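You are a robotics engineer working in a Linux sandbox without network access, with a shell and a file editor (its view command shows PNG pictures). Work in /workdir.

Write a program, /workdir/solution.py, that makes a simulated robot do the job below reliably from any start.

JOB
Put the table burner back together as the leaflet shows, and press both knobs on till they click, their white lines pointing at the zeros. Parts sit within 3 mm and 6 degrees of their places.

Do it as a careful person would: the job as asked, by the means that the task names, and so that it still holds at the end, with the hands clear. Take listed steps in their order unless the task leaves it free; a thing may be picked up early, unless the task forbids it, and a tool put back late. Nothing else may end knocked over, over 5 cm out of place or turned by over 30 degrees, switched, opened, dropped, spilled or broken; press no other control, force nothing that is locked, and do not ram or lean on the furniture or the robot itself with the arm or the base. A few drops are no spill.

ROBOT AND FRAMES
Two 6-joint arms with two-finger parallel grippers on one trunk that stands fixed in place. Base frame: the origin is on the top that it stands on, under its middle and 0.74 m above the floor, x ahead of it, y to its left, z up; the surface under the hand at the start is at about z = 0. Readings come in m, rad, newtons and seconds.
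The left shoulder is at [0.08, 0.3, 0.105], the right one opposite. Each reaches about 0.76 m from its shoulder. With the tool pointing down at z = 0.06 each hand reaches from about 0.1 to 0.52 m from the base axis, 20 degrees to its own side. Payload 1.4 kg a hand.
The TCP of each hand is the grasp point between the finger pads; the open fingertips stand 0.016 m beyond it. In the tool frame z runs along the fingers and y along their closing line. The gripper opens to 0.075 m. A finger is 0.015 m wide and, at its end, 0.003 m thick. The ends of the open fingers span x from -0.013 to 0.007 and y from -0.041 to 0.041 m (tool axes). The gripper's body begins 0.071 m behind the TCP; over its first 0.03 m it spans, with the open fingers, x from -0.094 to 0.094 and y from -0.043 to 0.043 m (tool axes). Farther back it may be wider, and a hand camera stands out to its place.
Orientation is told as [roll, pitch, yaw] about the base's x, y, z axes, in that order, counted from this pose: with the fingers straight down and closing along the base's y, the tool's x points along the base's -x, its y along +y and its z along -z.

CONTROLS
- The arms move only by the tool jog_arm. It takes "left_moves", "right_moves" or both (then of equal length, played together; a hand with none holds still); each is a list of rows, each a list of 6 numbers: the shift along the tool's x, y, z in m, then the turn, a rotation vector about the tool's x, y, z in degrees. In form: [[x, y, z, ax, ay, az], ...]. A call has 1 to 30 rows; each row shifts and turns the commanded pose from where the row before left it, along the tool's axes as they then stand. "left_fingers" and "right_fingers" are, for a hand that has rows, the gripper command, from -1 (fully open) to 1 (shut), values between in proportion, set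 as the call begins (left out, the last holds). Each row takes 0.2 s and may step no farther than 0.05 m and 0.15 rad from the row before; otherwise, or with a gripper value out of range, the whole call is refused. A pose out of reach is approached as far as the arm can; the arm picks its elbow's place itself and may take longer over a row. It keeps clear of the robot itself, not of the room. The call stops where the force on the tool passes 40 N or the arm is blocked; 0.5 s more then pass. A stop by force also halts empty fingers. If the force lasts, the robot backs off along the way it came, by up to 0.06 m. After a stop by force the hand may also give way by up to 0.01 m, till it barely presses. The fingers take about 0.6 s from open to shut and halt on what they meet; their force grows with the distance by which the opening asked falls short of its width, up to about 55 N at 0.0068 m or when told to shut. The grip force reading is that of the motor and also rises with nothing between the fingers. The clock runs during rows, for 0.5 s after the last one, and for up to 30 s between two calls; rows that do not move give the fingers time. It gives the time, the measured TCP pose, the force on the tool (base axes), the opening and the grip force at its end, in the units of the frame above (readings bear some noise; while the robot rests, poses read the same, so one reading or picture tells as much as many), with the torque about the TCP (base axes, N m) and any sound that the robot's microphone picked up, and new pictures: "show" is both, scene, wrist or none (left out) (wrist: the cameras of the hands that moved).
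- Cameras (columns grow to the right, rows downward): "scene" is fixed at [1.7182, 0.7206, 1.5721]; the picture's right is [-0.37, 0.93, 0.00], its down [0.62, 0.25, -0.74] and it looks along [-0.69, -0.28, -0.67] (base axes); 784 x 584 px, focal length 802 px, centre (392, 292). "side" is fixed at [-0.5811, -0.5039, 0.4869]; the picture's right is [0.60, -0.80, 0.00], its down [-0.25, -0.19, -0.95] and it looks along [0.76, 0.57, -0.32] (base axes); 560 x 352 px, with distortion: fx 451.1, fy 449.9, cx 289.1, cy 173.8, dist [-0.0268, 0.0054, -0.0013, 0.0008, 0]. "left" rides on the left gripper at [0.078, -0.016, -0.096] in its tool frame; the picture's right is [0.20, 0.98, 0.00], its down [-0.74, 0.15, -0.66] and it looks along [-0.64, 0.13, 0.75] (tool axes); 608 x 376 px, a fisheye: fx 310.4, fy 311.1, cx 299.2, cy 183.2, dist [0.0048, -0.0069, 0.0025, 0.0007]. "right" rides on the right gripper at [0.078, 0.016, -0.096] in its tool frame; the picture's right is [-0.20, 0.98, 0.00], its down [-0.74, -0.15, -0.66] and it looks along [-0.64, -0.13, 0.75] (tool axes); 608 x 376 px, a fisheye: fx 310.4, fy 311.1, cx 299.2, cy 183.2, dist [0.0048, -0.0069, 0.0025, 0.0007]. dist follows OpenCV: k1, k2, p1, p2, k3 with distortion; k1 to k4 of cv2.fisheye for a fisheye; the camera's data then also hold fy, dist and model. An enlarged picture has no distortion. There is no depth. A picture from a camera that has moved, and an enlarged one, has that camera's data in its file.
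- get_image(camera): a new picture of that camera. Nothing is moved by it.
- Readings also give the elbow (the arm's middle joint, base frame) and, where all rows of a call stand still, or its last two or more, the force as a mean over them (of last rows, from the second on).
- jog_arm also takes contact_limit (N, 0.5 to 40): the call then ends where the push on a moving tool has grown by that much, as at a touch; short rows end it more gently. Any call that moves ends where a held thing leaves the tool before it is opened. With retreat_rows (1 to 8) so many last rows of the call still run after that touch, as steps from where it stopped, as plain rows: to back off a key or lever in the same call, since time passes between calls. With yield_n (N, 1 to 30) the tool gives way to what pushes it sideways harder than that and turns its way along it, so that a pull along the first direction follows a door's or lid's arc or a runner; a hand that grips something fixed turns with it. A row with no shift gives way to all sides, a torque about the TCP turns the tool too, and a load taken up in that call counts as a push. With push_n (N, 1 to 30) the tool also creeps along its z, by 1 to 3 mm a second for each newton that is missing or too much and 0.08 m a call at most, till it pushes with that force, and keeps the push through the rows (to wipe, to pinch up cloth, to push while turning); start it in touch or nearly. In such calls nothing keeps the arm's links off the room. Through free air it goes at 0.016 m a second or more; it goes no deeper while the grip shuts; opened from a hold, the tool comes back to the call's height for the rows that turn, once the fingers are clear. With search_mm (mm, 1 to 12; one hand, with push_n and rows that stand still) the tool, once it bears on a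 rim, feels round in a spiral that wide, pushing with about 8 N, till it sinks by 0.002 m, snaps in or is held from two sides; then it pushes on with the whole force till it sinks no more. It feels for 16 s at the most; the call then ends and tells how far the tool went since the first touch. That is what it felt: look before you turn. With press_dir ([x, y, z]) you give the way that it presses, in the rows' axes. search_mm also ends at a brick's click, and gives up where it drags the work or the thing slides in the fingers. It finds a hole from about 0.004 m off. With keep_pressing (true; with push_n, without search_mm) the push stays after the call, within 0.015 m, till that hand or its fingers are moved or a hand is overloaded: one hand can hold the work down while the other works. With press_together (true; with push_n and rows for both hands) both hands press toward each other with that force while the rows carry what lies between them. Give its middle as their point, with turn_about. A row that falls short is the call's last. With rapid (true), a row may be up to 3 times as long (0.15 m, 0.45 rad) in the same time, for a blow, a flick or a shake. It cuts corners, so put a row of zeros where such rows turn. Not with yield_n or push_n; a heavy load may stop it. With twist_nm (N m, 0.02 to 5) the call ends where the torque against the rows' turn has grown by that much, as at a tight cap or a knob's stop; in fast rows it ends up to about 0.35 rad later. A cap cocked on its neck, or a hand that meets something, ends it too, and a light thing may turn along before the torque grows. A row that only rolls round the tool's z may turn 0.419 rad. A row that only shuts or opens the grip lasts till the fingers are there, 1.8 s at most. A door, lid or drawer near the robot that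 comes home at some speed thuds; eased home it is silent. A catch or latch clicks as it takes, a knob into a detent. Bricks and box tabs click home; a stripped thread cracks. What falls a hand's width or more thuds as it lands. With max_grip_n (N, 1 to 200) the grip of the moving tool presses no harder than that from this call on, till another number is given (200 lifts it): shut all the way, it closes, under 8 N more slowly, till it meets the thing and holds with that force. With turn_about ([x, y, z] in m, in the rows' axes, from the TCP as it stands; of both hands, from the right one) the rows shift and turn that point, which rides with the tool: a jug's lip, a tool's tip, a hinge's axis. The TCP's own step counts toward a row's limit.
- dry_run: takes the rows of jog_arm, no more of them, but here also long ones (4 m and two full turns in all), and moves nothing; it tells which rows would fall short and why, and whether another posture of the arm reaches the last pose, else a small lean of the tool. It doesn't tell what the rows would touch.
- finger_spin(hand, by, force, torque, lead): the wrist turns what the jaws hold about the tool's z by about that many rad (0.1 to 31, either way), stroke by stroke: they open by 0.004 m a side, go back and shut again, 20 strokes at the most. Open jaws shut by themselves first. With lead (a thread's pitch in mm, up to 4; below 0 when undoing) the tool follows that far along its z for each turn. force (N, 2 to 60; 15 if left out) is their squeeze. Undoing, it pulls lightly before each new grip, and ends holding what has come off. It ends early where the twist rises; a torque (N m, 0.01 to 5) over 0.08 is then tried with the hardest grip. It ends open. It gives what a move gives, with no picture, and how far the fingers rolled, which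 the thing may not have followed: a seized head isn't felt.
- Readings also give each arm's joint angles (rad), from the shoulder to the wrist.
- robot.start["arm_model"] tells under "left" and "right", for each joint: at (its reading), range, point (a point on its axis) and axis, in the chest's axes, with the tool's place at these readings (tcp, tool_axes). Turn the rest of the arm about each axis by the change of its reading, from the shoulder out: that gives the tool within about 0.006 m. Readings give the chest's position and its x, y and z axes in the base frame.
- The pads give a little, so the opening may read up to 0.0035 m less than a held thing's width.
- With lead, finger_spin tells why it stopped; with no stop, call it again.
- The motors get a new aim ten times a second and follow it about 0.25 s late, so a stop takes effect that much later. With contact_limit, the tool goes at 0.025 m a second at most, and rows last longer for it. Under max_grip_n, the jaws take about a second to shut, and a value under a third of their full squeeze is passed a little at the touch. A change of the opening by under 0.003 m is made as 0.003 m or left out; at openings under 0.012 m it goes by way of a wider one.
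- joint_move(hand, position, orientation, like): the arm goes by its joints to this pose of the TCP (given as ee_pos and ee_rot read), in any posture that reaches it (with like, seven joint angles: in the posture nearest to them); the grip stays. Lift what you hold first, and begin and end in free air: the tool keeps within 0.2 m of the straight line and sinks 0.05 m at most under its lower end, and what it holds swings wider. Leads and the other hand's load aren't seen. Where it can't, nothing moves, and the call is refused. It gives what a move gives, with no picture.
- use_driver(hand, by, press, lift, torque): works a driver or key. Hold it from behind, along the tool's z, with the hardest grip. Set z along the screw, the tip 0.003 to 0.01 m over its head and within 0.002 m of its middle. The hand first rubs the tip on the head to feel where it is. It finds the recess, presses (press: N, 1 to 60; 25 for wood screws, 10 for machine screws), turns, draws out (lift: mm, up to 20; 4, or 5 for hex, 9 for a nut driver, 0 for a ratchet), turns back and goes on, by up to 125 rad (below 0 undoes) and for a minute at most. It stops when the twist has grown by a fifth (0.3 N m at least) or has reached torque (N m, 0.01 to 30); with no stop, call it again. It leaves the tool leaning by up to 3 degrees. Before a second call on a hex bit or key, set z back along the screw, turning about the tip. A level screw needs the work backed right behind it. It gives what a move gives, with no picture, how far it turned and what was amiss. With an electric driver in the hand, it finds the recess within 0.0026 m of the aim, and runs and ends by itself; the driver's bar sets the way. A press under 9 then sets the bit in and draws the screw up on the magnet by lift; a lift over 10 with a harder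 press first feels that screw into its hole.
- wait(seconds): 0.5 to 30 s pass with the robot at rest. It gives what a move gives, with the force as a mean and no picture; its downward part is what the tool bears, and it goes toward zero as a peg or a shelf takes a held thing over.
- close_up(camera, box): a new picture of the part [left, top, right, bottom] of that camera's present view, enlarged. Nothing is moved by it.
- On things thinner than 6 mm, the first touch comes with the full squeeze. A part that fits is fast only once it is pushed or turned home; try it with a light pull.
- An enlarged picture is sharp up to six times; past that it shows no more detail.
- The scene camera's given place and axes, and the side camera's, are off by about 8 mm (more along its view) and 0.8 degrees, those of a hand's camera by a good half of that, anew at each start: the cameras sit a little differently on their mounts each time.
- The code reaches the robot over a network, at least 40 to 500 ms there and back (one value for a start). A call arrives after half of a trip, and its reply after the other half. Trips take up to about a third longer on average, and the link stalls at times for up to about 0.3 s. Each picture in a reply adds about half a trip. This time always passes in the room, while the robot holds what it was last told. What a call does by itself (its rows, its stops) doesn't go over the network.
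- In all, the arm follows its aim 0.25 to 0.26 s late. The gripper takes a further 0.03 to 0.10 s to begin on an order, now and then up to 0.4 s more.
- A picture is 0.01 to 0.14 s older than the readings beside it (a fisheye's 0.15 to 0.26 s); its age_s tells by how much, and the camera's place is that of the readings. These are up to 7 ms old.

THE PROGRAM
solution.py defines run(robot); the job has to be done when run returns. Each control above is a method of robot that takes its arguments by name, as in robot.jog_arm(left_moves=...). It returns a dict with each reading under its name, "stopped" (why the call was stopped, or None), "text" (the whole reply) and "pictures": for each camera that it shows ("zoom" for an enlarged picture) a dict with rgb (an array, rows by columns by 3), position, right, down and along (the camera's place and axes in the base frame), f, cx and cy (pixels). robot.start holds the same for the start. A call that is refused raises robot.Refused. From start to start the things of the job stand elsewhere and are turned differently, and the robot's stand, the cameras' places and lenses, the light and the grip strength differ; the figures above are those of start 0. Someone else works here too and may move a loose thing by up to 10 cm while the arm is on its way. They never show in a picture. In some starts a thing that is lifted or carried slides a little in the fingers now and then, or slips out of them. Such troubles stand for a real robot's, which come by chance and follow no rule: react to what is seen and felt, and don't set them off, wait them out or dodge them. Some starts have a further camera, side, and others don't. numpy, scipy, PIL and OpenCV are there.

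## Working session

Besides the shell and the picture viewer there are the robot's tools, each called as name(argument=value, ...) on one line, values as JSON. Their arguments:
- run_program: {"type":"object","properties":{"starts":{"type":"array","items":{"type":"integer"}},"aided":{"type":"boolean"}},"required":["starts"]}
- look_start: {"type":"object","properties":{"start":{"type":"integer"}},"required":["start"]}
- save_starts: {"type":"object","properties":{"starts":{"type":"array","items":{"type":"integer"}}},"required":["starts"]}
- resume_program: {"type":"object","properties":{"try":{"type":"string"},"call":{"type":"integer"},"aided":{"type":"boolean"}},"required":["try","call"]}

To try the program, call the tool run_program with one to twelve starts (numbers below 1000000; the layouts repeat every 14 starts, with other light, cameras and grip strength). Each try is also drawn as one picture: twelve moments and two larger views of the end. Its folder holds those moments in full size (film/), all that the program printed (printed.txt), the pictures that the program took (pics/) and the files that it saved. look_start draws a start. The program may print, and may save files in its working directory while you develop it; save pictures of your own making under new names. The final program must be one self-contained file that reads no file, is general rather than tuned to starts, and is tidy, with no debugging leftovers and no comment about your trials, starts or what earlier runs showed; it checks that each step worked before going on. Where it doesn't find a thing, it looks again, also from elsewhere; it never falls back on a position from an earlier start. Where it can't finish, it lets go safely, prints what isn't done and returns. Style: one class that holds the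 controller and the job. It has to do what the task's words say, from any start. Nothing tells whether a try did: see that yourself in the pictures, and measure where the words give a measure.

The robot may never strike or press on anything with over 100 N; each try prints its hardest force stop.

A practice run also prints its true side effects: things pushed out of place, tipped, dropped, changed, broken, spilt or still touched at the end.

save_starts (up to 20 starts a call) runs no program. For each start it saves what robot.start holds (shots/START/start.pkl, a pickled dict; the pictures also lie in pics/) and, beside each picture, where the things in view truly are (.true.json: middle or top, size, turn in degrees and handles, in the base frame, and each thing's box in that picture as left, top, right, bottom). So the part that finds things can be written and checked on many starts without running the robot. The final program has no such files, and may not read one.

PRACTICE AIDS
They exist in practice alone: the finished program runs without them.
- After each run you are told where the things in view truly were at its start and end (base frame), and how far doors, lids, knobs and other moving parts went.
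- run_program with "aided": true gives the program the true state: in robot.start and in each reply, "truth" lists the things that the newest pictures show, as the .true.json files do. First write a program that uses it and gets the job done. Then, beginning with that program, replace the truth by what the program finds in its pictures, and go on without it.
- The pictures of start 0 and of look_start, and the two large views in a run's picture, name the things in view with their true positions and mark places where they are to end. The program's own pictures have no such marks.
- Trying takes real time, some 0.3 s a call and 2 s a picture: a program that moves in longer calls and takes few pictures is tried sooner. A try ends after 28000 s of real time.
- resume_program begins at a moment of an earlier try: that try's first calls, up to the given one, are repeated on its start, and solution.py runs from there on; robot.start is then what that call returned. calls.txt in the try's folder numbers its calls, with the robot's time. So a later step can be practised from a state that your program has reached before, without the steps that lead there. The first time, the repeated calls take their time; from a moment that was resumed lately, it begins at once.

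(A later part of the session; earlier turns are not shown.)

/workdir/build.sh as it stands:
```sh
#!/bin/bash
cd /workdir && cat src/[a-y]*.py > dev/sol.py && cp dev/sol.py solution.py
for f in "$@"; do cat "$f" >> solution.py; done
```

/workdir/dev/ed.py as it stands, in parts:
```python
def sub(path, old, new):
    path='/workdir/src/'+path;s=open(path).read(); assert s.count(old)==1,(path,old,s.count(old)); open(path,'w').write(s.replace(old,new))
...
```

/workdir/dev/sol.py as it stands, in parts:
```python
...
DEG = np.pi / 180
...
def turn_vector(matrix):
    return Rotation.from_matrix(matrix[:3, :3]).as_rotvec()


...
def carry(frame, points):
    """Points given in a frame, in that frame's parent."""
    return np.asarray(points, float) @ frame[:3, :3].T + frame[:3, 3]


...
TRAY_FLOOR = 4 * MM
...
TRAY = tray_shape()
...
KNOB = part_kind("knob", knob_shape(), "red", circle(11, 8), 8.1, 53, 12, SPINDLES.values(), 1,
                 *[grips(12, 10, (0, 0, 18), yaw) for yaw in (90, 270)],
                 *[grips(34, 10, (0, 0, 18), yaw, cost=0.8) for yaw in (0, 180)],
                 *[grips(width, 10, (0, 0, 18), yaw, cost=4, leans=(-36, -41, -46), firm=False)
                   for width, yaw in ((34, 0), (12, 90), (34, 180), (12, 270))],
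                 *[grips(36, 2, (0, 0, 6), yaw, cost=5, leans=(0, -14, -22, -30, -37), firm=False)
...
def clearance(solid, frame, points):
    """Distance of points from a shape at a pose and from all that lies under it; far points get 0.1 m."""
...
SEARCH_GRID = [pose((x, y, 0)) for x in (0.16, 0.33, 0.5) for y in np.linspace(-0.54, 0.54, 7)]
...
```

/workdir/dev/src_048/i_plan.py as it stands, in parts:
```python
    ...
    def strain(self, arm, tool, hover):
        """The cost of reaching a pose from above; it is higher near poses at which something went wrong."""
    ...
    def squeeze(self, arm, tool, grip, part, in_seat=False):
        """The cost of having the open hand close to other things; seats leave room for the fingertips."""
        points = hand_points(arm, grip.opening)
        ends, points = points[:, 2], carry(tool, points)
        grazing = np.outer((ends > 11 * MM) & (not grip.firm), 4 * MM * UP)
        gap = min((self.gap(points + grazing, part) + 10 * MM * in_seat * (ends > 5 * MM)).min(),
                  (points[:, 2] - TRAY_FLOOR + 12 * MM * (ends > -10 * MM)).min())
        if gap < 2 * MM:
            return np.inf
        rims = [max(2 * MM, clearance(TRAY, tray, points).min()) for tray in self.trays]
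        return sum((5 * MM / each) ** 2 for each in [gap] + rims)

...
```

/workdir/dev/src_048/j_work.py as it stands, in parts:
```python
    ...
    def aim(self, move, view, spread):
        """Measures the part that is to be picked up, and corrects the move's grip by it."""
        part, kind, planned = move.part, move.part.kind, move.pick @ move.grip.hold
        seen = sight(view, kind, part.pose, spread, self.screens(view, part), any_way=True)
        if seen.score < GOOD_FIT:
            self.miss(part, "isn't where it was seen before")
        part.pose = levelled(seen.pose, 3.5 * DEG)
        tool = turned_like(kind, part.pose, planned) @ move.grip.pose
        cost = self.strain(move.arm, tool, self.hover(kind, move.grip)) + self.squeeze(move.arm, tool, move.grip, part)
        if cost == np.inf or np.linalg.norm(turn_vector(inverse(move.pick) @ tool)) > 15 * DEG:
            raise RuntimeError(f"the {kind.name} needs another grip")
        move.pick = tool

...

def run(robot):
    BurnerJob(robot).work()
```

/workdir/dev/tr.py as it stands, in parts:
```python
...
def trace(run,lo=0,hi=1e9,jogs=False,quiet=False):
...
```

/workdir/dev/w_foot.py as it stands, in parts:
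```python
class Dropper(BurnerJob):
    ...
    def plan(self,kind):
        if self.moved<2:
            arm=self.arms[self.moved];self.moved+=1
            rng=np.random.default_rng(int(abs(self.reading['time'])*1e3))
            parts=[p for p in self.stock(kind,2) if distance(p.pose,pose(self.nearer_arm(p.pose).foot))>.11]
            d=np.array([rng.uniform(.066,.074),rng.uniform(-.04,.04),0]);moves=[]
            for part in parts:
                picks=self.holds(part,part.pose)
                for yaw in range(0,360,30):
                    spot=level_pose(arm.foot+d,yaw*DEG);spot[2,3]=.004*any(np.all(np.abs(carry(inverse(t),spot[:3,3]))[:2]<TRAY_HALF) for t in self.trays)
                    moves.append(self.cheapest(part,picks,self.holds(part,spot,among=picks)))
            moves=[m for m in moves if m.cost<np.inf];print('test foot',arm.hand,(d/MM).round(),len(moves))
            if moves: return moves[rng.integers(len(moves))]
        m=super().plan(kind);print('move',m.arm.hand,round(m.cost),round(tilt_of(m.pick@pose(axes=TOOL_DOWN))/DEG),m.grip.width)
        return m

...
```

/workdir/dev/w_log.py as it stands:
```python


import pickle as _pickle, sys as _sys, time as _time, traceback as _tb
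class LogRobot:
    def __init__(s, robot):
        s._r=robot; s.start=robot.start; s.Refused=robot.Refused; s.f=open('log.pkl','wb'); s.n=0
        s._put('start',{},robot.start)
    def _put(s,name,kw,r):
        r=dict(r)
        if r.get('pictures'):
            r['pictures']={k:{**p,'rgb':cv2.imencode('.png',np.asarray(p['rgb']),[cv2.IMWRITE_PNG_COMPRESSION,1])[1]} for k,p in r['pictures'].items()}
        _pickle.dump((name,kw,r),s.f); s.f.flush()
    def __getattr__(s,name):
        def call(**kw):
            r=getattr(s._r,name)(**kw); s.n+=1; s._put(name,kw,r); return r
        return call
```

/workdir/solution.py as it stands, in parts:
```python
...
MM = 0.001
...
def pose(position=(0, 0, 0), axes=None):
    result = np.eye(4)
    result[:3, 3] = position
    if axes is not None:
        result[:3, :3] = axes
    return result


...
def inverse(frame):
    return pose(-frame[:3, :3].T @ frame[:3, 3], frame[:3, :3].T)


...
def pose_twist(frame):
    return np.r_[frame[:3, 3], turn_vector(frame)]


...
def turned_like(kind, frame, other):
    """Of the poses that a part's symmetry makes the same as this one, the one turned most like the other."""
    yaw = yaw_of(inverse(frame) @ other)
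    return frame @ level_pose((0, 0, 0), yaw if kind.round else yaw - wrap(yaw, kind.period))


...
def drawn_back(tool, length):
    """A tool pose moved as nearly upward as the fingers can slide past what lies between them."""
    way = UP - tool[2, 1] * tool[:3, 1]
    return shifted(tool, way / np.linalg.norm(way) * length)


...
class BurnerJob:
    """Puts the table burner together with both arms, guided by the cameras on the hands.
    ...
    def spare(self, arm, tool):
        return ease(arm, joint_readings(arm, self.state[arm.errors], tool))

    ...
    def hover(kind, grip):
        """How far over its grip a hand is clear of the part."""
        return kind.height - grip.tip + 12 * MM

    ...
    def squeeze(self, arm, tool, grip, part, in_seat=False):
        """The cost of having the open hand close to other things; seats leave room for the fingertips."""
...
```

```bash
cd /workdir; ./build.sh; cd dev; export OMP_NUM_THREADS=1 OPENBLAS_NUM_THREADS=1; cat trs.sh
cat > t31.py <<'EOF'
import sys,tr
from tr import *
run,hi=sys.argv[1],int(sys.argv[2])
om=tr.module
def mod(run):
    m=om(run);oa=m.BurnerJob.aim
    def aim(self,move,view,spread):
        p0=move.part.pose;planned=move.pick@move.grip.hold
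        try: oa(self,move,view,spread)
        except RuntimeError as e:
            part=move.part;tool=m.turned_like(part.kind,part.pose,planned)@move.grip.pose;h=self.hover(part.kind,move.grip)
            print('AIMFAIL',str(e)[-12:],'moved',(pose_twist(inverse(planned)@part.pose)/U).round(1),'spare %.3f %.3f was %.3f %.3f'%tuple(self.spare(move.arm,x) for t in(tool,move.pick) for x in(t,m.drawn_back(t,h))),'sq %.1f'%self.squeeze(move.arm,tool,move.grip,part),'z',round(part.pose[2,3]/MM,1));raise
    m.BurnerJob.aim=aim;return m
tr.module=mod
trace(run,0,hi)
EOF
(timeout 560 python t31.py 048_start4 240 > a.txt 2>&1 & timeout 560 python t31.py 048_start1 245 > b.txt 2>&1; wait); grep -h 'PLAN\|AIMFAIL\|PRINT\|Error' a.txt b.txt | cut -c1-190
```

```text
#!/bin/bash
# usage: trs.sh 013 23 25 ...   (traces + final job pickles, two at a time)
export OMP_NUM_THREADS=1 OPENBLAS_NUM_THREADS=1
r=$1; shift; cd /workdir/dev; echo "$@" | tr ' ' '\n' | xargs -P2 -I{} sh -c "python -u tr.py ${r}_start{} 0 9999 -j > tr/${r}_{}.txt 2>&1"
```

```bash
cd /workdir/dev; wc -l a.txt b.txt; tail -n 5 a.txt b.txt | cut -c1-200; ls -la ../runs/048_start4 ../runs/048_start1
```

```text
0 a.txt
0 b.txt
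0 total
==> a.txt <==

==> b.txt <==
../runs/048_start1:
total 47148
drwxr-xr-x   4 agent agent     4096 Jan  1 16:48 .
drwxr-xr-x 155 agent agent     4096 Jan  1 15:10 ..
-rw-r--r--   1 agent agent     7941 Jan  1  1970 calls.txt
drwxr-xr-x   2 agent agent     4096 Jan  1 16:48 film
-rw-r--r--   1 agent agent  1365061 Jan  1  1970 film.png
-rw-r--r--   1 agent agent 46770556 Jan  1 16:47 log.pkl
drwxr-xr-x   2 agent agent    12288 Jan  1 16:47 pics
-rw-r--r--   1 agent agent     1033 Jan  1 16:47 printed.txt
-rw-r--r--   1 agent agent    96784 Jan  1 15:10 solution.py

../runs/048_start4:
total 39980
drwxr-xr-x   4 agent agent     4096 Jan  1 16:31 .
drwxr-xr-x 155 agent agent     4096 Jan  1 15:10 ..
-rw-r--r--   1 agent agent     7355 Jan  1  1970 calls.txt
drwxr-xr-x   2 agent agent     4096 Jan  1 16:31 film
-rw-r--r--   1 agent agent  1375068 Jan  1  1970 film.png
-rw-r--r--   1 agent agent 39421920 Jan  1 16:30 log.pkl
drwxr-xr-x   2 agent agent    12288 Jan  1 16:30 pics
-rw-r--r--   1 agent agent      967 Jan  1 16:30 printed.txt
-rw-r--r--   1 agent agent    96784 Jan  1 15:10 solution.py
```

```bash
cd /workdir/dev; export OMP_NUM_THREADS=1 OPENBLAS_NUM_THREADS=1; (timeout 500 python -u t31.py 048_start4 206 > a.txt 2>&1 & timeout 500 python -u t31.py 048_start1 211 > b.txt 2>&1; wait); grep -h 'PLAN\|AIMFAIL\|PRINT\|Error' a.txt b.txt | cut -c1-190
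```

```text
88 PRINT test foot left [69. 14.  0.] 4 0.51
88 PLAN knob left cost 26.2 w34 relay [  3 162  39 -24  41 -56] [ 15  85  36 -45 -11  11] part [215.2 321.2 15.9] 0
99 PRINT Setback: the fingers didn't get down to the knob. 0.64
99 PRINT test foot right [73. 16.  0.] 4 0.64
99 PLAN knob right cost 87.6 w34 relay [  15  194   28    8   35 -104] [ 11  77  26 -29  23 -35] part [246.9 -246.7 14.7] 0
121 PRINT move left 1 0 0.012 0.6
121 PLAN knob left cost 1.2 w12  [  7 153  32   0   0  20] [-51 217  79   0   0 -46] part [213.9 321.2 18.4] 0
147 PRINT Setback: the knob can't be taken to its place. 0.69
174 PRINT move right 22 36 0.034 0.69
174 PLAN knob right cost 21.7 w34 relay [ 10  80  28 -29  22 -34] [  57  242   26   18   32 -122] part [136.7 -285.3 14.2] 0
AIMFAIL another grip moved [-4.2 -0.4 -3.1 -0.  -0.   0.6] spare 0.032 0.005 was 0.051 0.019 sq inf z -1.2
177 PRINT Setback: the knob needs another grip. 0.72
177 PRINT Setback: the knob can't be taken to its place. 0.72
202 PRINT move right 25 36 0.034 0.67
202 PLAN knob right cost 25.5 w34 relay [  9  80  28 -29  22 -34] [  57  242   26   18   32 -122] part [137.0 -285.5 14.0] 0
AIMFAIL another grip moved [-4.8 -0.5 -2.8  0.   0.   1.2] spare 0.031 0.003 was 0.053 0.020 sq inf z -1.2
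205 PRINT Setback: the knob needs another grip. 0.71
205 PRINT Setback: the knob can't be taken to its place. 0.71
84 PRINT test foot left [69. -8.  0.] 2 0.74
84 PLAN knob left cost 37.4 w36 relay [  1 172  18  -7  36 -79] [ -4  74  18 -34 -16  23] part [231.1 307.6 12.9] 0
104 PRINT test foot right [ 74. -28.   0.] 0 0.63
104 PRINT Setback: the knob can't be taken to its place. 0.63
129 PRINT move left 8 30 0.012 0.75
129 PLAN knob left cost 8.2 w12  [-82 553  28  15 -26 121] [-25 334  79  20 -23 133] part [137.2 -248.4 14.2] 0
155 PRINT Setback: the knob can't be taken to its place. 0.7
179 PRINT move left 51 37 0.036000000000000004 0.72
179 PLAN knob left cost 50.8 w36 relay [ -4  74  19 -34 -17  23] [-18 131  18 -36  11 -15] part [128.7 292.6 13.6] 0
AIMFAIL another grip moved [-2.4  0.8 -1.5 -0.  -0.  -0.6] spare 0.021 -0.006 was 0.029 0.005 sq 7.8 z -0.2
182 PRINT Setback: the knob needs another grip. 0.71
182 PRINT Setback: the knob can't be taken to its place. 0.71
```

```bash
cd /workdir/dev; export OMP_NUM_THREADS=1 OPENBLAS_NUM_THREADS=1
cat > e1.py <<'EOF'
from ed import *
sub('i_plan.py','''        gap = min((self.gap(points + grazing, part) + 10 * MM * in_seat * (ends > 5 * MM)).min(),
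                  (points[:, 2] - TRAY_FLOOR + 12 * MM * (ends > -10 * MM)).min())''','''        floor = min(TRAY_FLOOR, carry(tool @ grip.hold, part.kind.hull)[:, 2].min() + 2 * MM)
        gap = min((self.gap(points + grazing, part) + 10 * MM * in_seat * (ends > 5 * MM)).min(),
                  (points[:, 2] - floor + 12 * MM * (ends > -10 * MM)).min())''')
sub('j_work.py','''        cost = self.strain(move.arm, tool, self.hover(kind, move.grip)) + self.squeeze(move.arm, tool, move.grip, part)
        if cost == np.inf or np.linalg.norm(turn_vector(inverse(move.pick) @ tool)) > 15 * DEG:
''','''        spare = min(self.spare(move.arm, drawn_back(tool, length)) for length in (0, self.hover(kind, move.grip)))
        if (spare < -0.015 or self.squeeze(move.arm, tool, move.grip, part) == np.inf
                or np.linalg.norm(turn_vector(inverse(move.pick) @ tool)) > 15 * DEG):
''')
EOF
PYTHONPATH=. python e1.py; cd ..; python - <<'EOF'
s=open('dev/w_foot.py').read()
s=s.replace("    moved=0\n","""    moved=0;n_miss=0
    def stock(self,kind,count):
        if self.missing:
            self.n_miss+=1
            if self.n_miss>2: self.patience=0;raise RuntimeError('test over')
        return super().stock(kind,count)
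    def seek_strayed(self,*a): pass
    def miss(self,part,reason):
        try: super().miss(part,reason)
        finally: self.n_miss+=0
""").replace("        if self.missing:\n            self.n_miss+=1\n            if self.n_miss>2: self.patience=0;raise RuntimeError('test over')","        if len(self.missing)>2 or self.patience<8: self.patience=0;raise RuntimeError('test over')").replace("""    def miss(self,part,reason):
        try: super().miss(part,reason)
        finally: self.n_miss+=0
""","")
s=s.replace("            moves=[m for m in moves if m.cost<np.inf];","            moves=[m for m in moves if m.cost<np.inf and min(clearance(TRAY,t,carry(m.place@m.grip.hold,KNOB.hull)).min() for t in self.trays)>.006];")
s=s.replace("def run(robot):\n","def run(robot):\n    del SEARCH_GRID[2:]\n")
open('dev/w_foot.py','w').write(s);print(s)
EOF
./build.sh dev/w_log.py dev/w_foot.py; cp -r src dev/src_049
```

```text
class Dropper(BurnerJob):
    moved=0;n_miss=0
    def stock(self,kind,count):
        if len(self.missing)>2 or self.patience<8: self.patience=0;raise RuntimeError('test over')
        return super().stock(kind,count)
    def seek_strayed(self,*a): pass
    def due(self):
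        return [k for k in super().due() if k is KNOB]
    def plan(self,kind):
        if self.moved<2:
            arm=self.arms[self.moved];self.moved+=1
            rng=np.random.default_rng(int(abs(self.reading['time'])*1e3))
            parts=[p for p in self.stock(kind,2) if distance(p.pose,pose(self.nearer_arm(p.pose).foot))>.11]
            d=np.array([rng.uniform(.066,.074),rng.uniform(-.04,.04),0]);moves=[]
            for part in parts:
                picks=self.holds(part,part.pose)
                for yaw in range(0,360,30):
                    spot=level_pose(arm.foot+d,yaw*DEG);spot[2,3]=.004*any(np.all(np.abs(carry(inverse(t),spot[:3,3]))[:2]<TRAY_HALF) for t in self.trays)
                    moves.append(self.cheapest(part,picks,self.holds(part,spot,among=picks)))
            moves=[m for m in moves if m.cost<np.inf and min(clearance(TRAY,t,carry(m.place@m.grip.hold,KNOB.hull)).min() for t in self.trays)>.006];print('test foot',arm.hand,(d/MM).round(),len(moves))
            if moves: return moves[rng.integers(len(moves))]
        m=super().plan(kind);print('move',m.arm.hand,round(m.cost),round(tilt_of(m.pick@pose(axes=TOOL_DOWN))/DEG),m.grip.width)
        return m

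def run(robot):
    del SEARCH_GRID[2:]
    global print
    r=LogRobot(robot);p=print
    print=lambda *a:p(r.n,*[str(x).replace('Setback: the ','') for x in a])
    try: Dropper(r).work()
    except Exception: print(_tb.format_exc()[-900:])
```

run_program(starts=[1,4,11], aided=true)

```text
start 1: the program ran to its end; ended at 275 s after 146 calls; force stops 0; side effects: none; picture: runs/049_start1/film.png
truly, at the start (base frame, m): table burner middle [0.309, 0.059, 0.033], turned -165.0 degrees; drip ring middle [0.269, 0.406, 0.011], turned -88.0 degrees; large burner body middle [0.466, 0.287, 0.022], turned -88.0 degrees; large flame crown middle [0.41, -0.247, 0.012], turned -86.0 degrees; large burner cap middle [0.298, 0.28, 0.011], turned -88.0 degrees; pan support middle [0.426, 0.408, 0.031], turned -88.0 degrees; drip ring middle [0.313, -0.382, 0.011], turned -86.0 degrees; small burner body middle [0.494, -0.24, 0.022], turned -86.0 degrees; small flame crown middle [0.381, 0.284, 0.012], turned -88.0 degrees; small burner cap middle [0.327, -0.253, 0.011], turned -86.0 degrees; pan support middle [0.469, -0.365, 0.031], turned -86.0 degrees; gas knob middle [0.231, 0.3, 0.016], turned -53.0 degrees; gas knob middle [0.144, -0.249, 0.012], turned 127.0 degrees; right burner tray middle [0.391, -0.324, 0.007], turned -86.0 degrees; left burner tray middle [0.353, 0.357, 0.007], turned -88.0 degrees; burner leaflet middle [0.645, 0.05, 0.133], turned -90.0 degrees
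truly, at the end (base frame, m): table burner middle [0.309, 0.059, 0.033], turned -165.0 degrees; drip ring middle [0.27, 0.408, 0.011], turned -88.0 degrees; large burner body middle [0.466, 0.288, 0.022], turned -88.0 degrees; large flame crown middle [0.41, -0.247, 0.012], turned -86.0 degrees; large burner cap middle [0.299, 0.282, 0.011], turned -88.0 degrees; pan support middle [0.427, 0.408, 0.031], turned -88.0 degrees; drip ring middle [0.313, -0.382, 0.011], turned -86.0 degrees; small burner body middle [0.494, -0.24, 0.022], turned -86.0 degrees; small flame crown middle [0.382, 0.285, 0.012], turned -88.0 degrees; small burner cap middle [0.327, -0.253, 0.011], turned -86.0 degrees; pan support middle [0.469, -0.365, 0.031], turned -86.0 degrees; gas knob middle [0.213, 0.117, 0.065], turned -165.0 degrees; gas knob middle [0.364, 0.157, 0.065], turned -165.0 degrees; red staff t-shirt middle [0.188, -0.587, 0.044], its own corners (two of the hem, then the upper outer ends) [[0.179, -0.493, 0.005], [0.207, -0.597, 0.002], [0.058, -0.506, 0.012], [0.247, -0.517, 0.001]], the middle of its top edge [0.155, -0.698, 0.005], 12% lying open; left burner tray middle [0.354, 0.359, 0.007], turned -88.0 degrees; right burner tray middle [0.391, -0.324, 0.007], turned -86.0 degrees
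84 test foot left [67. 31.  0.] 2
96 fingers didn't get down to the knob.
96 test foot right [ 68. -27.   0.] 0
96 move left 2 6 0.012
119 move left 9 30 0.012
146 The burner is put together.

start 4: the program ran to its end; ended at 274 s after 163 calls; force stops 0; side effects: none; picture: runs/049_start4/film.png
truly, at the start (base frame, m): table burner middle [0.263, 0.039, 0.033], turned 173.0 degrees; drip ring middle [0.272, 0.419, 0.011], turned -97.0 degrees; large burner body middle [0.448, 0.27, 0.022], turned -97.0 degrees; large flame crown middle [0.393, -0.218, 0.012], turned -96.0 degrees; large burner cap middle [0.281, 0.29, 0.011], turned -97.0 degrees; pan support middle [0.427, 0.396, 0.031], turned -97.0 degrees; drip ring middle [0.274, -0.334, 0.011], turned -96.0 degrees; small burner body middle [0.478, -0.227, 0.022], turned -96.0 degrees; small flame crown middle [0.363, 0.28, 0.012], turned -97.0 degrees; small burner cap middle [0.31, -0.21, 0.011], turned -96.0 degrees; pan support middle [0.43, -0.345, 0.031], turned -96.0 degrees; gas knob middle [0.217, 0.321, 0.016], turned -62.0 degrees; gas knob middle [0.249, -0.244, 0.016], turned -86.0 degrees; right burner tray middle [0.361, -0.29, 0.007], turned -96.0 degrees; left burner tray middle [0.347, 0.358, 0.007], turned -97.0 degrees; burner leaflet middle [0.639, 0.117, 0.133], turned -90.0 degrees
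truly, at the end (base frame, m): table burner middle [0.263, 0.039, 0.033], turned 173.0 degrees; drip ring middle [0.272, 0.419, 0.011], turned -97.0 degrees; large burner body middle [0.448, 0.27, 0.022], turned -97.0 degrees; large flame crown middle [0.393, -0.218, 0.012], turned -96.0 degrees; large burner cap middle [0.281, 0.29, 0.011], turned -97.0 degrees; pan support middle [0.427, 0.396, 0.031], turned -97.0 degrees; drip ring middle [0.274, -0.334, 0.011], turned -96.0 degrees; small burner body middle [0.478, -0.227, 0.022], turned -96.0 degrees; small flame crown middle [0.363, 0.28, 0.012], turned -97.0 degrees; small burner cap middle [0.31, -0.21, 0.011], turned -96.0 degrees; pan support middle [0.43, -0.345, 0.031], turned -96.0 degrees; gas knob middle [0.351, 0.109, 0.065], turned 172.0 degrees; gas knob middle [0.196, 0.128, 0.065], turned 174.0 degrees; red staff t-shirt middle [0.188, -0.587, 0.044], its own corners (two of the hem, then the upper outer ends) [[0.179, -0.493, 0.005], [0.207, -0.597, 0.002], [0.058, -0.506, 0.012], [0.247, -0.517, 0.001]], the middle of its top edge [0.155, -0.698, 0.005], 12% lying open; left burner tray middle [0.347, 0.358, 0.007], turned -97.0 degrees; right burner tray middle [0.361, -0.29, 0.007], turned -96.0 degrees
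80 test foot left [70. -2.  0.] 2
89 fingers didn't get down to the knob.
89 test foot right [ 71. -15.   0.] 1
103 fingers missed the knob.
103 move left 1 0 0.012
128 move right 4 11 0.034
163 The burner is put together.

start 11: the program ran to its end; ended at 310 s after 193 calls; force stops 0; side effects: none; picture: runs/049_start11/film.png
truly, at the start (base frame, m): table burner middle [0.276, 0.045, 0.033], turned -150.0 degrees; drip ring middle [0.276, 0.429, 0.011], turned -88.0 degrees; large burner body middle [0.473, 0.31, 0.022], turned -88.0 degrees; large flame crown middle [0.4, -0.22, 0.012], turned -90.0 degrees; large burner cap middle [0.305, 0.303, 0.011], turned -88.0 degrees; pan support middle [0.433, 0.43, 0.031], turned -88.0 degrees; drip ring middle [0.293, -0.347, 0.011], turned -90.0 degrees; small burner body middle [0.485, -0.22, 0.022], turned -90.0 degrees; small flame crown middle [0.388, 0.306, 0.012], turned -88.0 degrees; small burner cap middle [0.317, -0.22, 0.011], turned -90.0 degrees; pan support middle [0.45, -0.342, 0.031], turned -90.0 degrees; gas knob middle [0.237, 0.324, 0.016], turned -53.0 degrees; gas knob middle [0.156, -0.235, 0.012], turned -63.0 degrees; right burner tray middle [0.375, -0.295, 0.007], turned -90.0 degrees; left burner tray middle [0.36, 0.38, 0.007], turned -88.0 degrees; burner leaflet middle [0.645, 0.05, 0.133], turned -90.0 degrees
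truly, at the end (base frame, m): table burner middle [0.276, 0.045, 0.033], turned -150.0 degrees; drip ring middle [0.274, 0.43, 0.011], turned -89.0 degrees; large burner body middle [0.469, 0.308, 0.022], turned -88.0 degrees; large flame crown middle [0.4, -0.22, 0.012], turned -90.0 degrees; large burner cap middle [0.302, 0.303, 0.011], turned -88.0 degrees; pan support middle [0.431, 0.429, 0.031], turned -89.0 degrees; drip ring middle [0.293, -0.347, 0.011], turned -90.0 degrees; small burner body middle [0.485, -0.22, 0.022], turned -90.0 degrees; small flame crown middle [0.385, 0.305, 0.012], turned -89.0 degrees; small burner cap middle [0.317, -0.22, 0.011], turned -90.0 degrees; pan support middle [0.45, -0.342, 0.031], turned -90.0 degrees; gas knob middle [0.304, 0.153, 0.065], turned -150.0 degrees; gas knob middle [0.168, 0.076, 0.065], turned -150.0 degrees; red staff t-shirt middle [0.188, -0.587, 0.044], its own corners (two of the hem, then the upper outer ends) [[0.179, -0.493, 0.005], [0.207, -0.597, 0.002], [0.058, -0.506, 0.012], [0.247, -0.517, 0.001]], the middle of its top edge [0.155, -0.698, 0.005], 12% lying open; left burner tray middle [0.357, 0.38, 0.007], turned -89.0 degrees; right burner tray middle [0.375, -0.295, 0.007], turned -90.0 degrees
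81 test foot left [69.  2.  0.] 2
100 test foot right [69. 12.  0.] 0
100 move left 29 46 0.034
123 move left 3 11 0.034
146 move right 7 22 0.012
167 move right 1 6 0.012
193 The burner is put together.
```

```bash
cd /workdir; ./build.sh; diff -r src dev/src_049 && echo same; awk 'length>120{print FILENAME": "FNR}' solution.py; python -m pyflakes solution.py 2>&1 | head; grep -n -i 'truth\|pickle\|open(\|debug\|trial\|start [0-9]' solution.py; tail -5 solution.py; cat src/d_fit.py src/e_find.py
```

```text
same
python3.13: No module named pyflakes
            print("Not done: " + ", ".join(undone) + "." if undone else "The burner is put together.")


def run(robot):
    BurnerJob(robot).work()


# ---------------------------------------------------------------- fitting shapes to pictures

def facing_edges(model, eye):
    """Points and tangents of the edges that a shape shows to an eye, all in its own frame."""
    toward = (eye - model.points) * [1, 1, 0]
    away = np.linalg.norm(toward, axis=1, keepdims=True) + 1e-9
    radius = model.limbs[:, None]
    ratio = np.minimum(np.abs(radius) / away, 1)
    points = model.points + (np.abs(radius) * ratio * toward
                             + radius * np.sqrt(1 - ratio ** 2) * np.cross(UP, toward)) / away
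    seen = ~blocked(model, points, eye)
    return points[seen], model.tangents[seen]


def visible_edges(view, model, frame, screens=()):
    """Points and tangents (camera frame) of a shape's edges that the picture can show."""
    points, tangents = facing_edges(model, inverse(frame)[:3, 3])
    points, tangents = carry(frame, points), tangents @ frame[:3, :3].T
    seen = in_sight(view, points, screens)
    return points[seen], tangents[seen]


def in_sight(view, points, screens=()):
    """Which points (camera frame) are in the picture and hidden by neither hand nor screens."""
    pixels = project(view, points)
    seen = inside(view, pixels) & (points[:, 2] > 0.02) & (sample(view.mask, pixels) == 0)
    for solid, frame in screens:
        local = inverse(frame)
        seen[seen] = ~blocked(solid, carry(local, points[seen]), local[:3, 3])
    return seen


def pixel_slopes(view, points, normals, pivot):
    """How far each edge moves along its normal per unit of twist about the pivot frame."""
    moved = project(view, points + 1e-5 * pivot[:3, :3].T[:, None]) - project(view, points)
    shift = (moved * normals).sum(-1).T / 1e-5
    return np.c_[shift, np.cross(carry(inverse(pivot), points), shift)]


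def match_peaks(offsets, strengths, expected, width):
    """For each expected offset, the best peak nearby and its weight."""
    weights = strengths * np.exp(-0.5 * np.minimum(((offsets - expected[..., None]) / width) ** 2, 40))
    best = weights.argmax(-1)
    return offsets[np.arange(len(offsets)), best], weights.max(-1)


def fit_shape(view, model, guess, spread, pivot=None, screens=(), draws=600):
    """Pose (camera frame) near the guess at which a shape's edges lie on the picture's.

    Spread holds the guess's standard errors along and about the axes of the pivot frame. The result
    has the score (0 to 1), the least score of the edges that run in any one direction, the number of
    edge points seen and the picture's information on the twist.
    """
    pivot = guess if pivot is None else pivot
    spread = np.asarray(spread, float)
    prior = np.diag(spread ** -2.0)
    local = inverse(pivot) @ guess
    twist = np.zeros(6)
    result = Record(pose=guess, score=0.0, least=0.0, count=0, info=np.zeros((6, 6)))
    for widths in ((4, 3, 2, 1.5), (2.5, 1.8, 1.3, 1), (1.2, 1, 1)):
        moved = pivot @ twist_pose(twist)
        points, tangents = visible_edges(view, model, moved @ local, screens)
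        if len(points) < 12:
            return result
        pixels, normals = edge_normals(view, points, tangents)
        slopes = pixel_slopes(view, points, normals, moved)
        doubt = np.percentile(np.linalg.norm(slopes * spread, axis=1), 80) if draws else 0
        offsets, strengths = edge_peaks(view, pixels, normals, int(min(6 + 2.5 * doubt, 70)))
        strengths *= sample(view.mask, pixels[:, None] + offsets[..., None] * normals[:, None]) == 0
        order = np.argsort(-strengths, axis=1)[:, :8 if draws else 4]
        offsets, strengths = (np.take_along_axis(a, order, 1).astype(np.float32) for a in (offsets, strengths))
        steps = np.zeros((1, 6))
        if draws:
            drawn = np.random.default_rng(0).normal(size=(draws, 6)) * spread
            thin = slice(None, None, 1 + len(points) // 120)
            merit = match_peaks(offsets[thin], strengths[thin], (drawn @ slopes[thin].T).astype(np.float32),
                                float(max(2.0, doubt / 4)))[1].sum(1)
            steps, draws = np.r_[steps, drawn[np.argsort(-merit)[:24]]], 0
        for width in np.repeat(widths, 2):
            found, weights = match_peaks(offsets, strengths, steps @ slopes.T, width)
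            weighted = slopes.T * weights[:, None] / (1 + width ** 2)
            info = weighted @ slopes
            steps = np.linalg.solve(info + prior, weighted @ found[..., None] - prior @ twist[:, None])[..., 0]
        weights = match_peaks(offsets, strengths, steps @ slopes.T, widths[-1])[1]
        best = np.argmax(weights.sum(1) - 0.5 * (((twist + steps) / spread) ** 2).sum(1))
        twist = pose_twist(twist_pose(twist) @ twist_pose(steps[best]))
    shares = (normals @ [[1, 0.7, 0, -0.7], [0, 0.7, 1, 0.7]]) ** 4
    return Record(pose=pivot @ twist_pose(twist) @ local, score=weights[best].mean(), count=len(points),
                  least=(weights[best] @ shares / (shares.sum(0) + 2)).min(), info=info[best])


# ---------------------------------------------------------------- finding things

CELL = 1.5 * MM
GROUND_CELL = 4 * MM
GROUND = np.dstack(np.meshgrid(np.arange(0.06, 0.72, GROUND_CELL), np.arange(-0.84, 0.84, GROUND_CELL), 0))


def has_tint(rgb, tint):
    red, green, blue = np.moveaxis(rgb.astype(np.float32) + 8, -1, 0)
    is_red = (red > 1.35 * green) & (red - green > 2.5 * (green - blue))
    is_yellow = (green > 1.45 * blue) & (red > green) & ~is_red
    return {"red": is_red, "yellow": is_yellow, "grey": ~(is_red | is_yellow | (blue > 1.3 * red))}[tint]


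def plane_ahead(view, height):
    """A level frame in the middle of what a camera sees at this height."""
    ahead = view.camera[:3, 2] * [1, 1, 0]
    x, y, _ = view.camera[:3, 3] + 0.22 * ahead / np.linalg.norm(ahead)
    return pose((x, y, height))


def plan_view(view, plane, half=0.3, cell=CELL):
    """The picture laid on a frame's ground plane: the cells' places, their pixels and which are seen."""
    steps = np.arange(-half, half, cell)
    places = carry(plane, np.dstack(np.meshgrid(steps, steps, 0)))
    points = carry(inverse(view.camera), places)
    seen = in_sight(view, points.reshape(-1, 3)).reshape(len(steps), -1)
    return places, project(view, points), seen


def strongest(response, count, floor, apart=15):
    peaks = np.argwhere((response == cv2.dilate(response, np.ones((apart, apart)))) & (response > floor))
    return [tuple(peak) for peak in peaks[np.argsort(-response[tuple(peaks.T)])[:count]]]


def correlate(image, offsets, values):
    """For every cell, the mean of the image at the offsets (in cells), weighted by the values."""
    half = int(np.abs(offsets[:, :2]).max()) + 1
    kernel = np.zeros((2 * half + 1, 2 * half + 1), np.float32)
    column, row = np.round(offsets[:, :2]).astype(int).T + half
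    np.add.at(kernel, (row, column), values / len(offsets))
    return cv2.filter2D(image.astype(np.float32), -1, kernel, borderType=cv2.BORDER_CONSTANT)


def upright_patterns(kind, cell=CELL):
    """The points and tangents of a part's clearest outline, each time with a pose that lays it on a plane."""
    level = (np.abs(kind.shape.points[:, 2] - kind.top) < 0.2 * MM) & (kind.shape.tangents[:, 2] == 0)
    yaws = np.arange(0, kind.period, cell / 0.024) if kind is SUPPORT else [0.0]
    return [(kind.shape.points[level], kind.shape.tangents[level], level_pose(-UP * kind.top, yaw)) for yaw in yaws]


def toppled_patterns(kind, tilt):
    """The same for the edges that a part at this tilt (degrees) shows to an eye over the plane."""
    lies = [pose(axes=slant) @ level_pose(-UP * kind.rim, yaw * DEG)
            for slant in slants([tilt], 15) for yaw in ([0] if kind.round else [0, 45, 90, 135])]
    return [(*facing_edges(kind.shape, carry(inverse(lie), 0.25 * UP)), lie) for lie in lies]


def propose(view, kind, patterns, plane, half=0.3, cell=CELL):
    """Rough poses, each with its strength, at which one of a part's patterns shows on a plane."""
    places, pixels, seen = plan_view(view, plane, half, cell)
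    tone = sample(view.tone, pixels)
    gradient = cv2.Sobel(tone, -1, 1, 0) + 1j * cv2.Sobel(tone, -1, 0, 1)
    field = (gradient ** 2).sum(-1)
    field = seen * field / (np.abs(field) + 0.5)
    field = [cv2.GaussianBlur(part, (0, 0), 0.8) for part in (field.real, field.imag)]
    tinted = has_tint(sample(view.rgb, pixels), kind.tint)
    responses = []
    for points, tangents, lie in patterns:
        points, across = carry(lie, points) / cell, -np.exp(2j * np.angle(tangents @ lie[:3, :3].T @ [1, 1j, 0]))
        across /= 1 + (across * across.mean().conjugate()).real
        outline = correlate(field[0], points, across.real) + correlate(field[1], points, across.imag)
        if kind is KNOB:
            outline = 0.5 * outline + correlate(tinted, 0.8 * points, 0.4) - correlate(tinted, 1.5 * points, 0.8)
        responses.append(outline * correlate(tinted, carry(lie, kind.face) / cell, 1.0) ** 2)
    best = np.argmax(responses, axis=0)
    response = np.max(responses, axis=0) * (np.linalg.norm(places - view.camera[:3, 3], axis=-1) < 0.44)
    return [(response[peak], pose(places[peak], plane[:3, :3]) @ patterns[best[peak]][2])
            for peak in strongest(response, 5, 0.1)]


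def colours_at(view, points, screens=()):
    return sample(view.rgb, project(view, points[in_sight(view, points, screens)]))


def has_its_colour(view, part, screens=()):
    face = colours_at(view, carry(inverse(view.camera) @ part.pose, part.kind.face), screens)
    return len(face) > 3 and has_tint(face, part.kind.tint).mean() > 0.5


def right_way_round(view, kind, frame):
    """False for a knob at this pose (camera frame) that shows its top without the white line at the right end."""
    if kind is not KNOB or inverse(frame)[2, 3] < 0.4 * np.linalg.norm(frame[:3, 3]):
        return True
    stripe = shape(line((0, 6, 24.6), (0, 15, 24.6), 1)).points
    white, plain = (np.log(colours_at(view, carry(frame, stripe * [1, end, 1])) + 20.0) @ [-1, 2, 0] for end in (1, -1))
    return min(len(white), len(plain)) < 3 or white.mean() > plain.mean() + 0.1


def sight(view, kind, guess, spread, screens=(), any_way=False):
    """The best fit of a part near a guessed pose, with both poses in the base frame.

    With any_way, a knob may also be turned and another small part upside down, if that fits clearly better.
    """
    ways, spread = [np.eye(4)], np.r_[spread[:5], 1e-3 if kind.round else spread[5]]
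    if any_way and kind is KNOB:
        ways, spread[5] = [level_pose((0, 0, 0), yaw * DEG) for yaw in range(0, 360, 30)], 12 * DEG
    elif any_way and kind.rim:
        ways.append(pose(2 * UP * kind.rim, TOOL_DOWN))
    found = []
    for way in ways:
        fit = fit_shape(view, kind.shape, inverse(view.camera) @ guess @ way, spread, screens=screens)
        score = min(fit.score, 1.35 * fit.least) * min(1, fit.count / (0.2 * len(kind.shape.points)))
        score *= right_way_round(view, kind, fit.pose)
        found.append(Record(kind=kind, pose=view.camera @ fit.pose, score=score, merit=(score - 0.3) * fit.count))
    best = max(found, key=lambda part: part.merit)
    return best if best.merit > 1.1 * found[0].merit else found[0]


def shows(view, kind, frame, screens=()):
    """Whether most of a part at this pose would be in the picture."""
    return in_sight(view, carry(inverse(view.camera) @ frame, kind.hull), screens).mean() > 0.55


def clutter(view, part):
    """How much of the ground around a part, or of a cap's smooth top, is crossed by edges."""
    frame = inverse(view.camera) @ part.pose
    pixels = project(view, carry(frame, part.kind.shape.points))
    normals = np.array([heading(angle)[:2] for angle in np.arange(0, 360, 6) * DEG])
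    outline = pixels[np.argmax(pixels @ normals.T, axis=0)]
    scale = view.focal[0] * MM / np.linalg.norm(frame[:3, 3])
    shares = []
    for margin in (7, -11) if "cap" in part.kind.name else (7,):
        probes = outline + margin * scale * normals
        seen = inside(view, probes) & (sample(view.mask, probes) == 0)
        edges = edge_peaks(view, probes, normals, int(3 * scale) + 1)[1].max(1) > 0.5
        shares.append(edges[seen].mean() if seen.mean() > 0.3 else 1.0)
    return max(shares)


def find_parts(view, screens=(), known=()):
    """The parts that lie flat and clear on a tray or the table."""
    guesses = [(kind, guess) for kind in KINDS
               for _, guess in propose(view, kind, upright_patterns(kind), plane_ahead(view, TRAY_FLOOR + kind.top))]
    found = [sight(view, kind, guess, spread_of((3, 3, 2), (0.5, 0.5, 2.5)), screens, any_way=kind is KNOB)
             for kind, guess in guesses + [(part.kind, part.pose) for part in known]
             if shows(view, kind, guess, screens)]
    return [part for part in found if part.score > 0.45 and has_its_colour(view, part, screens)
            and part.score - 0.5 * clutter(view, part) > 0.3]


def find_strayed(view, kind, place, screens, possible):
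    """The best fits of a part that lies near a place in any pose that the given test finds possible."""
    def search(patterns, ways, count):
        planes = [pose(middle, axes) @ pose(UP * (kind.top + z * MM)) for axes in ways for z in range(-80, 81, 20)]
        guesses = [guess for plane in planes if (inverse(plane) @ view.camera)[2, 3] > 60 * MM
                   for guess in propose(view, kind, patterns, plane, 0.11 + kind.radius, cell)]
        guesses = [guess for _, guess in sorted(guesses, key=lambda guess: -guess[0])]
        return [sight(view, kind, guess, spread_of((5, 5, 7), (6, 6, 4)), screens, any_way=kind is KNOB)
                for guess in islice(filter(possible, guesses), count)]

    middle = np.r_[place[:2, 3], 40 * MM]
    facing = Rotation.align_vectors([view.camera[:3, 3] - middle], [UP])[0].as_matrix()
    cell, step = CELL + kind.radius / 60, 19 if kind.rim else 13
    found = search(upright_patterns(kind, cell), slants(range(0, 6 * step, step), step), 40)
    for tilt in range(45, 181, 15) if kind.rim else ():
        found += search(toppled_patterns(kind, tilt), [facing], 8 if kind is KNOB else 25)
    found = [part for part in found if possible(part.pose) and has_its_colour(view, part, screens)]
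    return sorted(found, key=lambda part: -part.merit)[:4]


def find_trays(views):
    """The poses of the blue trays, one on each side."""
    votes, weights = np.zeros((2, *GROUND.shape[:2]))
    for view in views:
        points = carry(inverse(view.camera), GROUND + UP * 12 * MM)
        weight = view.ground * np.linalg.norm(points, axis=-1) ** -6
        blueness = sample(view.tone, project(view, points)) @ [-1, 0, 1]
        votes += weight * np.clip(10 * blueness - 1, -1, 1)
        weights += weight
    blue = votes / np.maximum(weights, 1)
    offsets = np.array(list(product(range(-60, 61), range(-60, 61), [0])))
    yaws = np.arange(-90, 90, 1.5) * DEG
    responses = []
    for yaw in yaws:
        beyond = (np.abs(offsets @ turn(UP * yaw))[:, :2] * GROUND_CELL - TRAY_HALF).max(1)
        near = beyond < 25 * MM
        responses.append(correlate(blue, offsets[near], np.clip(-beyond[near] / GROUND_CELL, -1, 1)))
    best = np.argmax(responses, axis=0)
    return [level_pose(GROUND[peak], yaws[best[peak]]) for peak in strongest(np.max(responses, axis=0), 2, 0.3, 101)]


def find_bare_ground(views, trays, corners):
    """A map of the ground's height on the trays' floors and on the bare table between trays and corners."""
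    bare, patch = np.zeros(GROUND.shape[:2], bool), np.ones((5, 5), np.uint8)
    for view in views:
        tone = sample(view.tone, project(view, carry(inverse(view.camera), GROUND)))
        even = cv2.morphologyEx(tone, cv2.MORPH_GRADIENT, patch).max(-1) < 0.2
        bare |= even & (cv2.erode(view.ground.astype(np.uint8), patch) > 0)
    corners = np.vstack([corners, *(carry(tray, TRAY.points) for tray in trays)])
    between = cv2.fillConvexPoly(np.zeros(bare.shape, np.uint8), cv2.convexHull(ground_cells(corners).astype(int)), 1)
    heights = np.where(bare & (between > 0), 0, np.nan).astype(np.float32)
    for tray in trays:
        beyond = (np.abs(carry(inverse(tray), GROUND))[..., :2] - TRAY_HALF).max(-1)
        heights[beyond < 6 * MM] = np.nan
        heights[beyond < -12 * MM] = TRAY_FLOOR
    return heights


def ground_cells(points):
    return (points - GROUND[0, 0])[..., :2] / GROUND_CELL


def dark_spots(view):
    """Places (base frame) of small dark spots on an even ground at the height of the burner's top."""
    places, pixels, seen = plan_view(view, plane_ahead(view, BURNER_TOP))
    tone = sample(view.tone, pixels).mean(-1)
    core = cv2.GaussianBlur(tone, (0, 0), 1.5)
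    rim = np.zeros((23, 23), np.uint8)
    cv2.circle(rim, (11, 11), 10, 1)
    darkness = (cv2.erode(core, rim) - core) * seen
    return np.array([places[peak] for peak in strongest(darkness, 24, 0.25, 13)]).reshape(-1, 3)


def find_burner(view, model, screens=()):
    """The best fit of the burner (camera frame), found by the pattern of its holes and spindles."""
    spots = dark_spots(view)
    marks = np.array([(*mark, 50) for mark in LEG_HOLES + list(SPINDLES.values())]) * MM
    seen, known = spots @ [1, 1j, 0], marks @ [1, 1j, 0]
    matches = {}
    for (a, b), (i, j) in product(combinations(range(len(seen)), 2), permutations(range(len(known)), 2)):
        scale = (seen[b] - seen[a]) / (known[j] - known[i])
        if 0.8 < abs(scale) < 1.25 and abs(known[j] - known[i]) > 0.1:
            gaps = np.abs((seen[a] + scale * (known - known[i]))[:, None] - seen)
            pairs = tuple((mark, gaps[mark].argmin()) for mark in np.flatnonzero(gaps.min(1) < 12 * MM))
            if len(pairs) >= 4:
                origin = seen[a] - scale * known[i]
                matches[pairs] = level_pose((origin.real, origin.imag, 0), np.angle(scale))
    best = Record(score=0.0, count=0)
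    for pairs in sorted(matches, key=len, reverse=True)[:10]:
        mark, spot = np.array(pairs).T
        guess = inverse(view.camera) @ matches[pairs]
        pixels = project(view, carry(inverse(view.camera), spots[spot]))
        twist = least_squares(
            lambda twist: np.r_[(project(view, carry(guess @ twist_pose(twist), marks[mark])) - pixels).ravel(),
                                twist / [0.05, 0.05, 0.015, 0.04, 0.04, 0.2]],
            np.zeros(6), loss="soft_l1").x
        fit = fit_shape(view, model, guess @ twist_pose(twist), spread_of(1.5, 0.8), screens=screens)
        if fit.count > 150 and fit.score > best.score:
            best = fit
    return best


def fit_fingers(view, tool, opening):
    """The fit of the tool (camera frame) by the outline of its fingers."""
    corners = finger_corners(opening) / MM
    ridges = [line(finger[k, c], finger[k + 1, c], 1) for finger in corners for k in range(5) for c in range(5)]
    tips = [line(finger[k, c - 1], finger[k, c], 0.3) for finger in corners for k in (0, 1) for c in range(5)]
    edges = join(*ridges, *tips).edges
    bare = Record(**{**vars(view), "mask": np.zeros(view.rgb.shape[:2], np.uint8)})
    for spread in (spread_of((5, 5, 9), 0.5), spread_of(2, 0.3)):
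        pixels, normals = edge_normals(view, carry(tool, edges[:, :3] * MM), edges[:, 3:6] @ tool[:3, :3].T)
        mask = hand_mask(view, tool, opening, 0)
        outer = (sample(mask, pixels + 1.8 * normals) < 128) | (sample(mask, pixels - 1.8 * normals) < 128)
        fit = fit_shape(bare, shape(Record(edges=edges[outer])), tool, spread, pose(tool[:3, 3]), draws=3000)
        tool = fit.pose
    return fit
```

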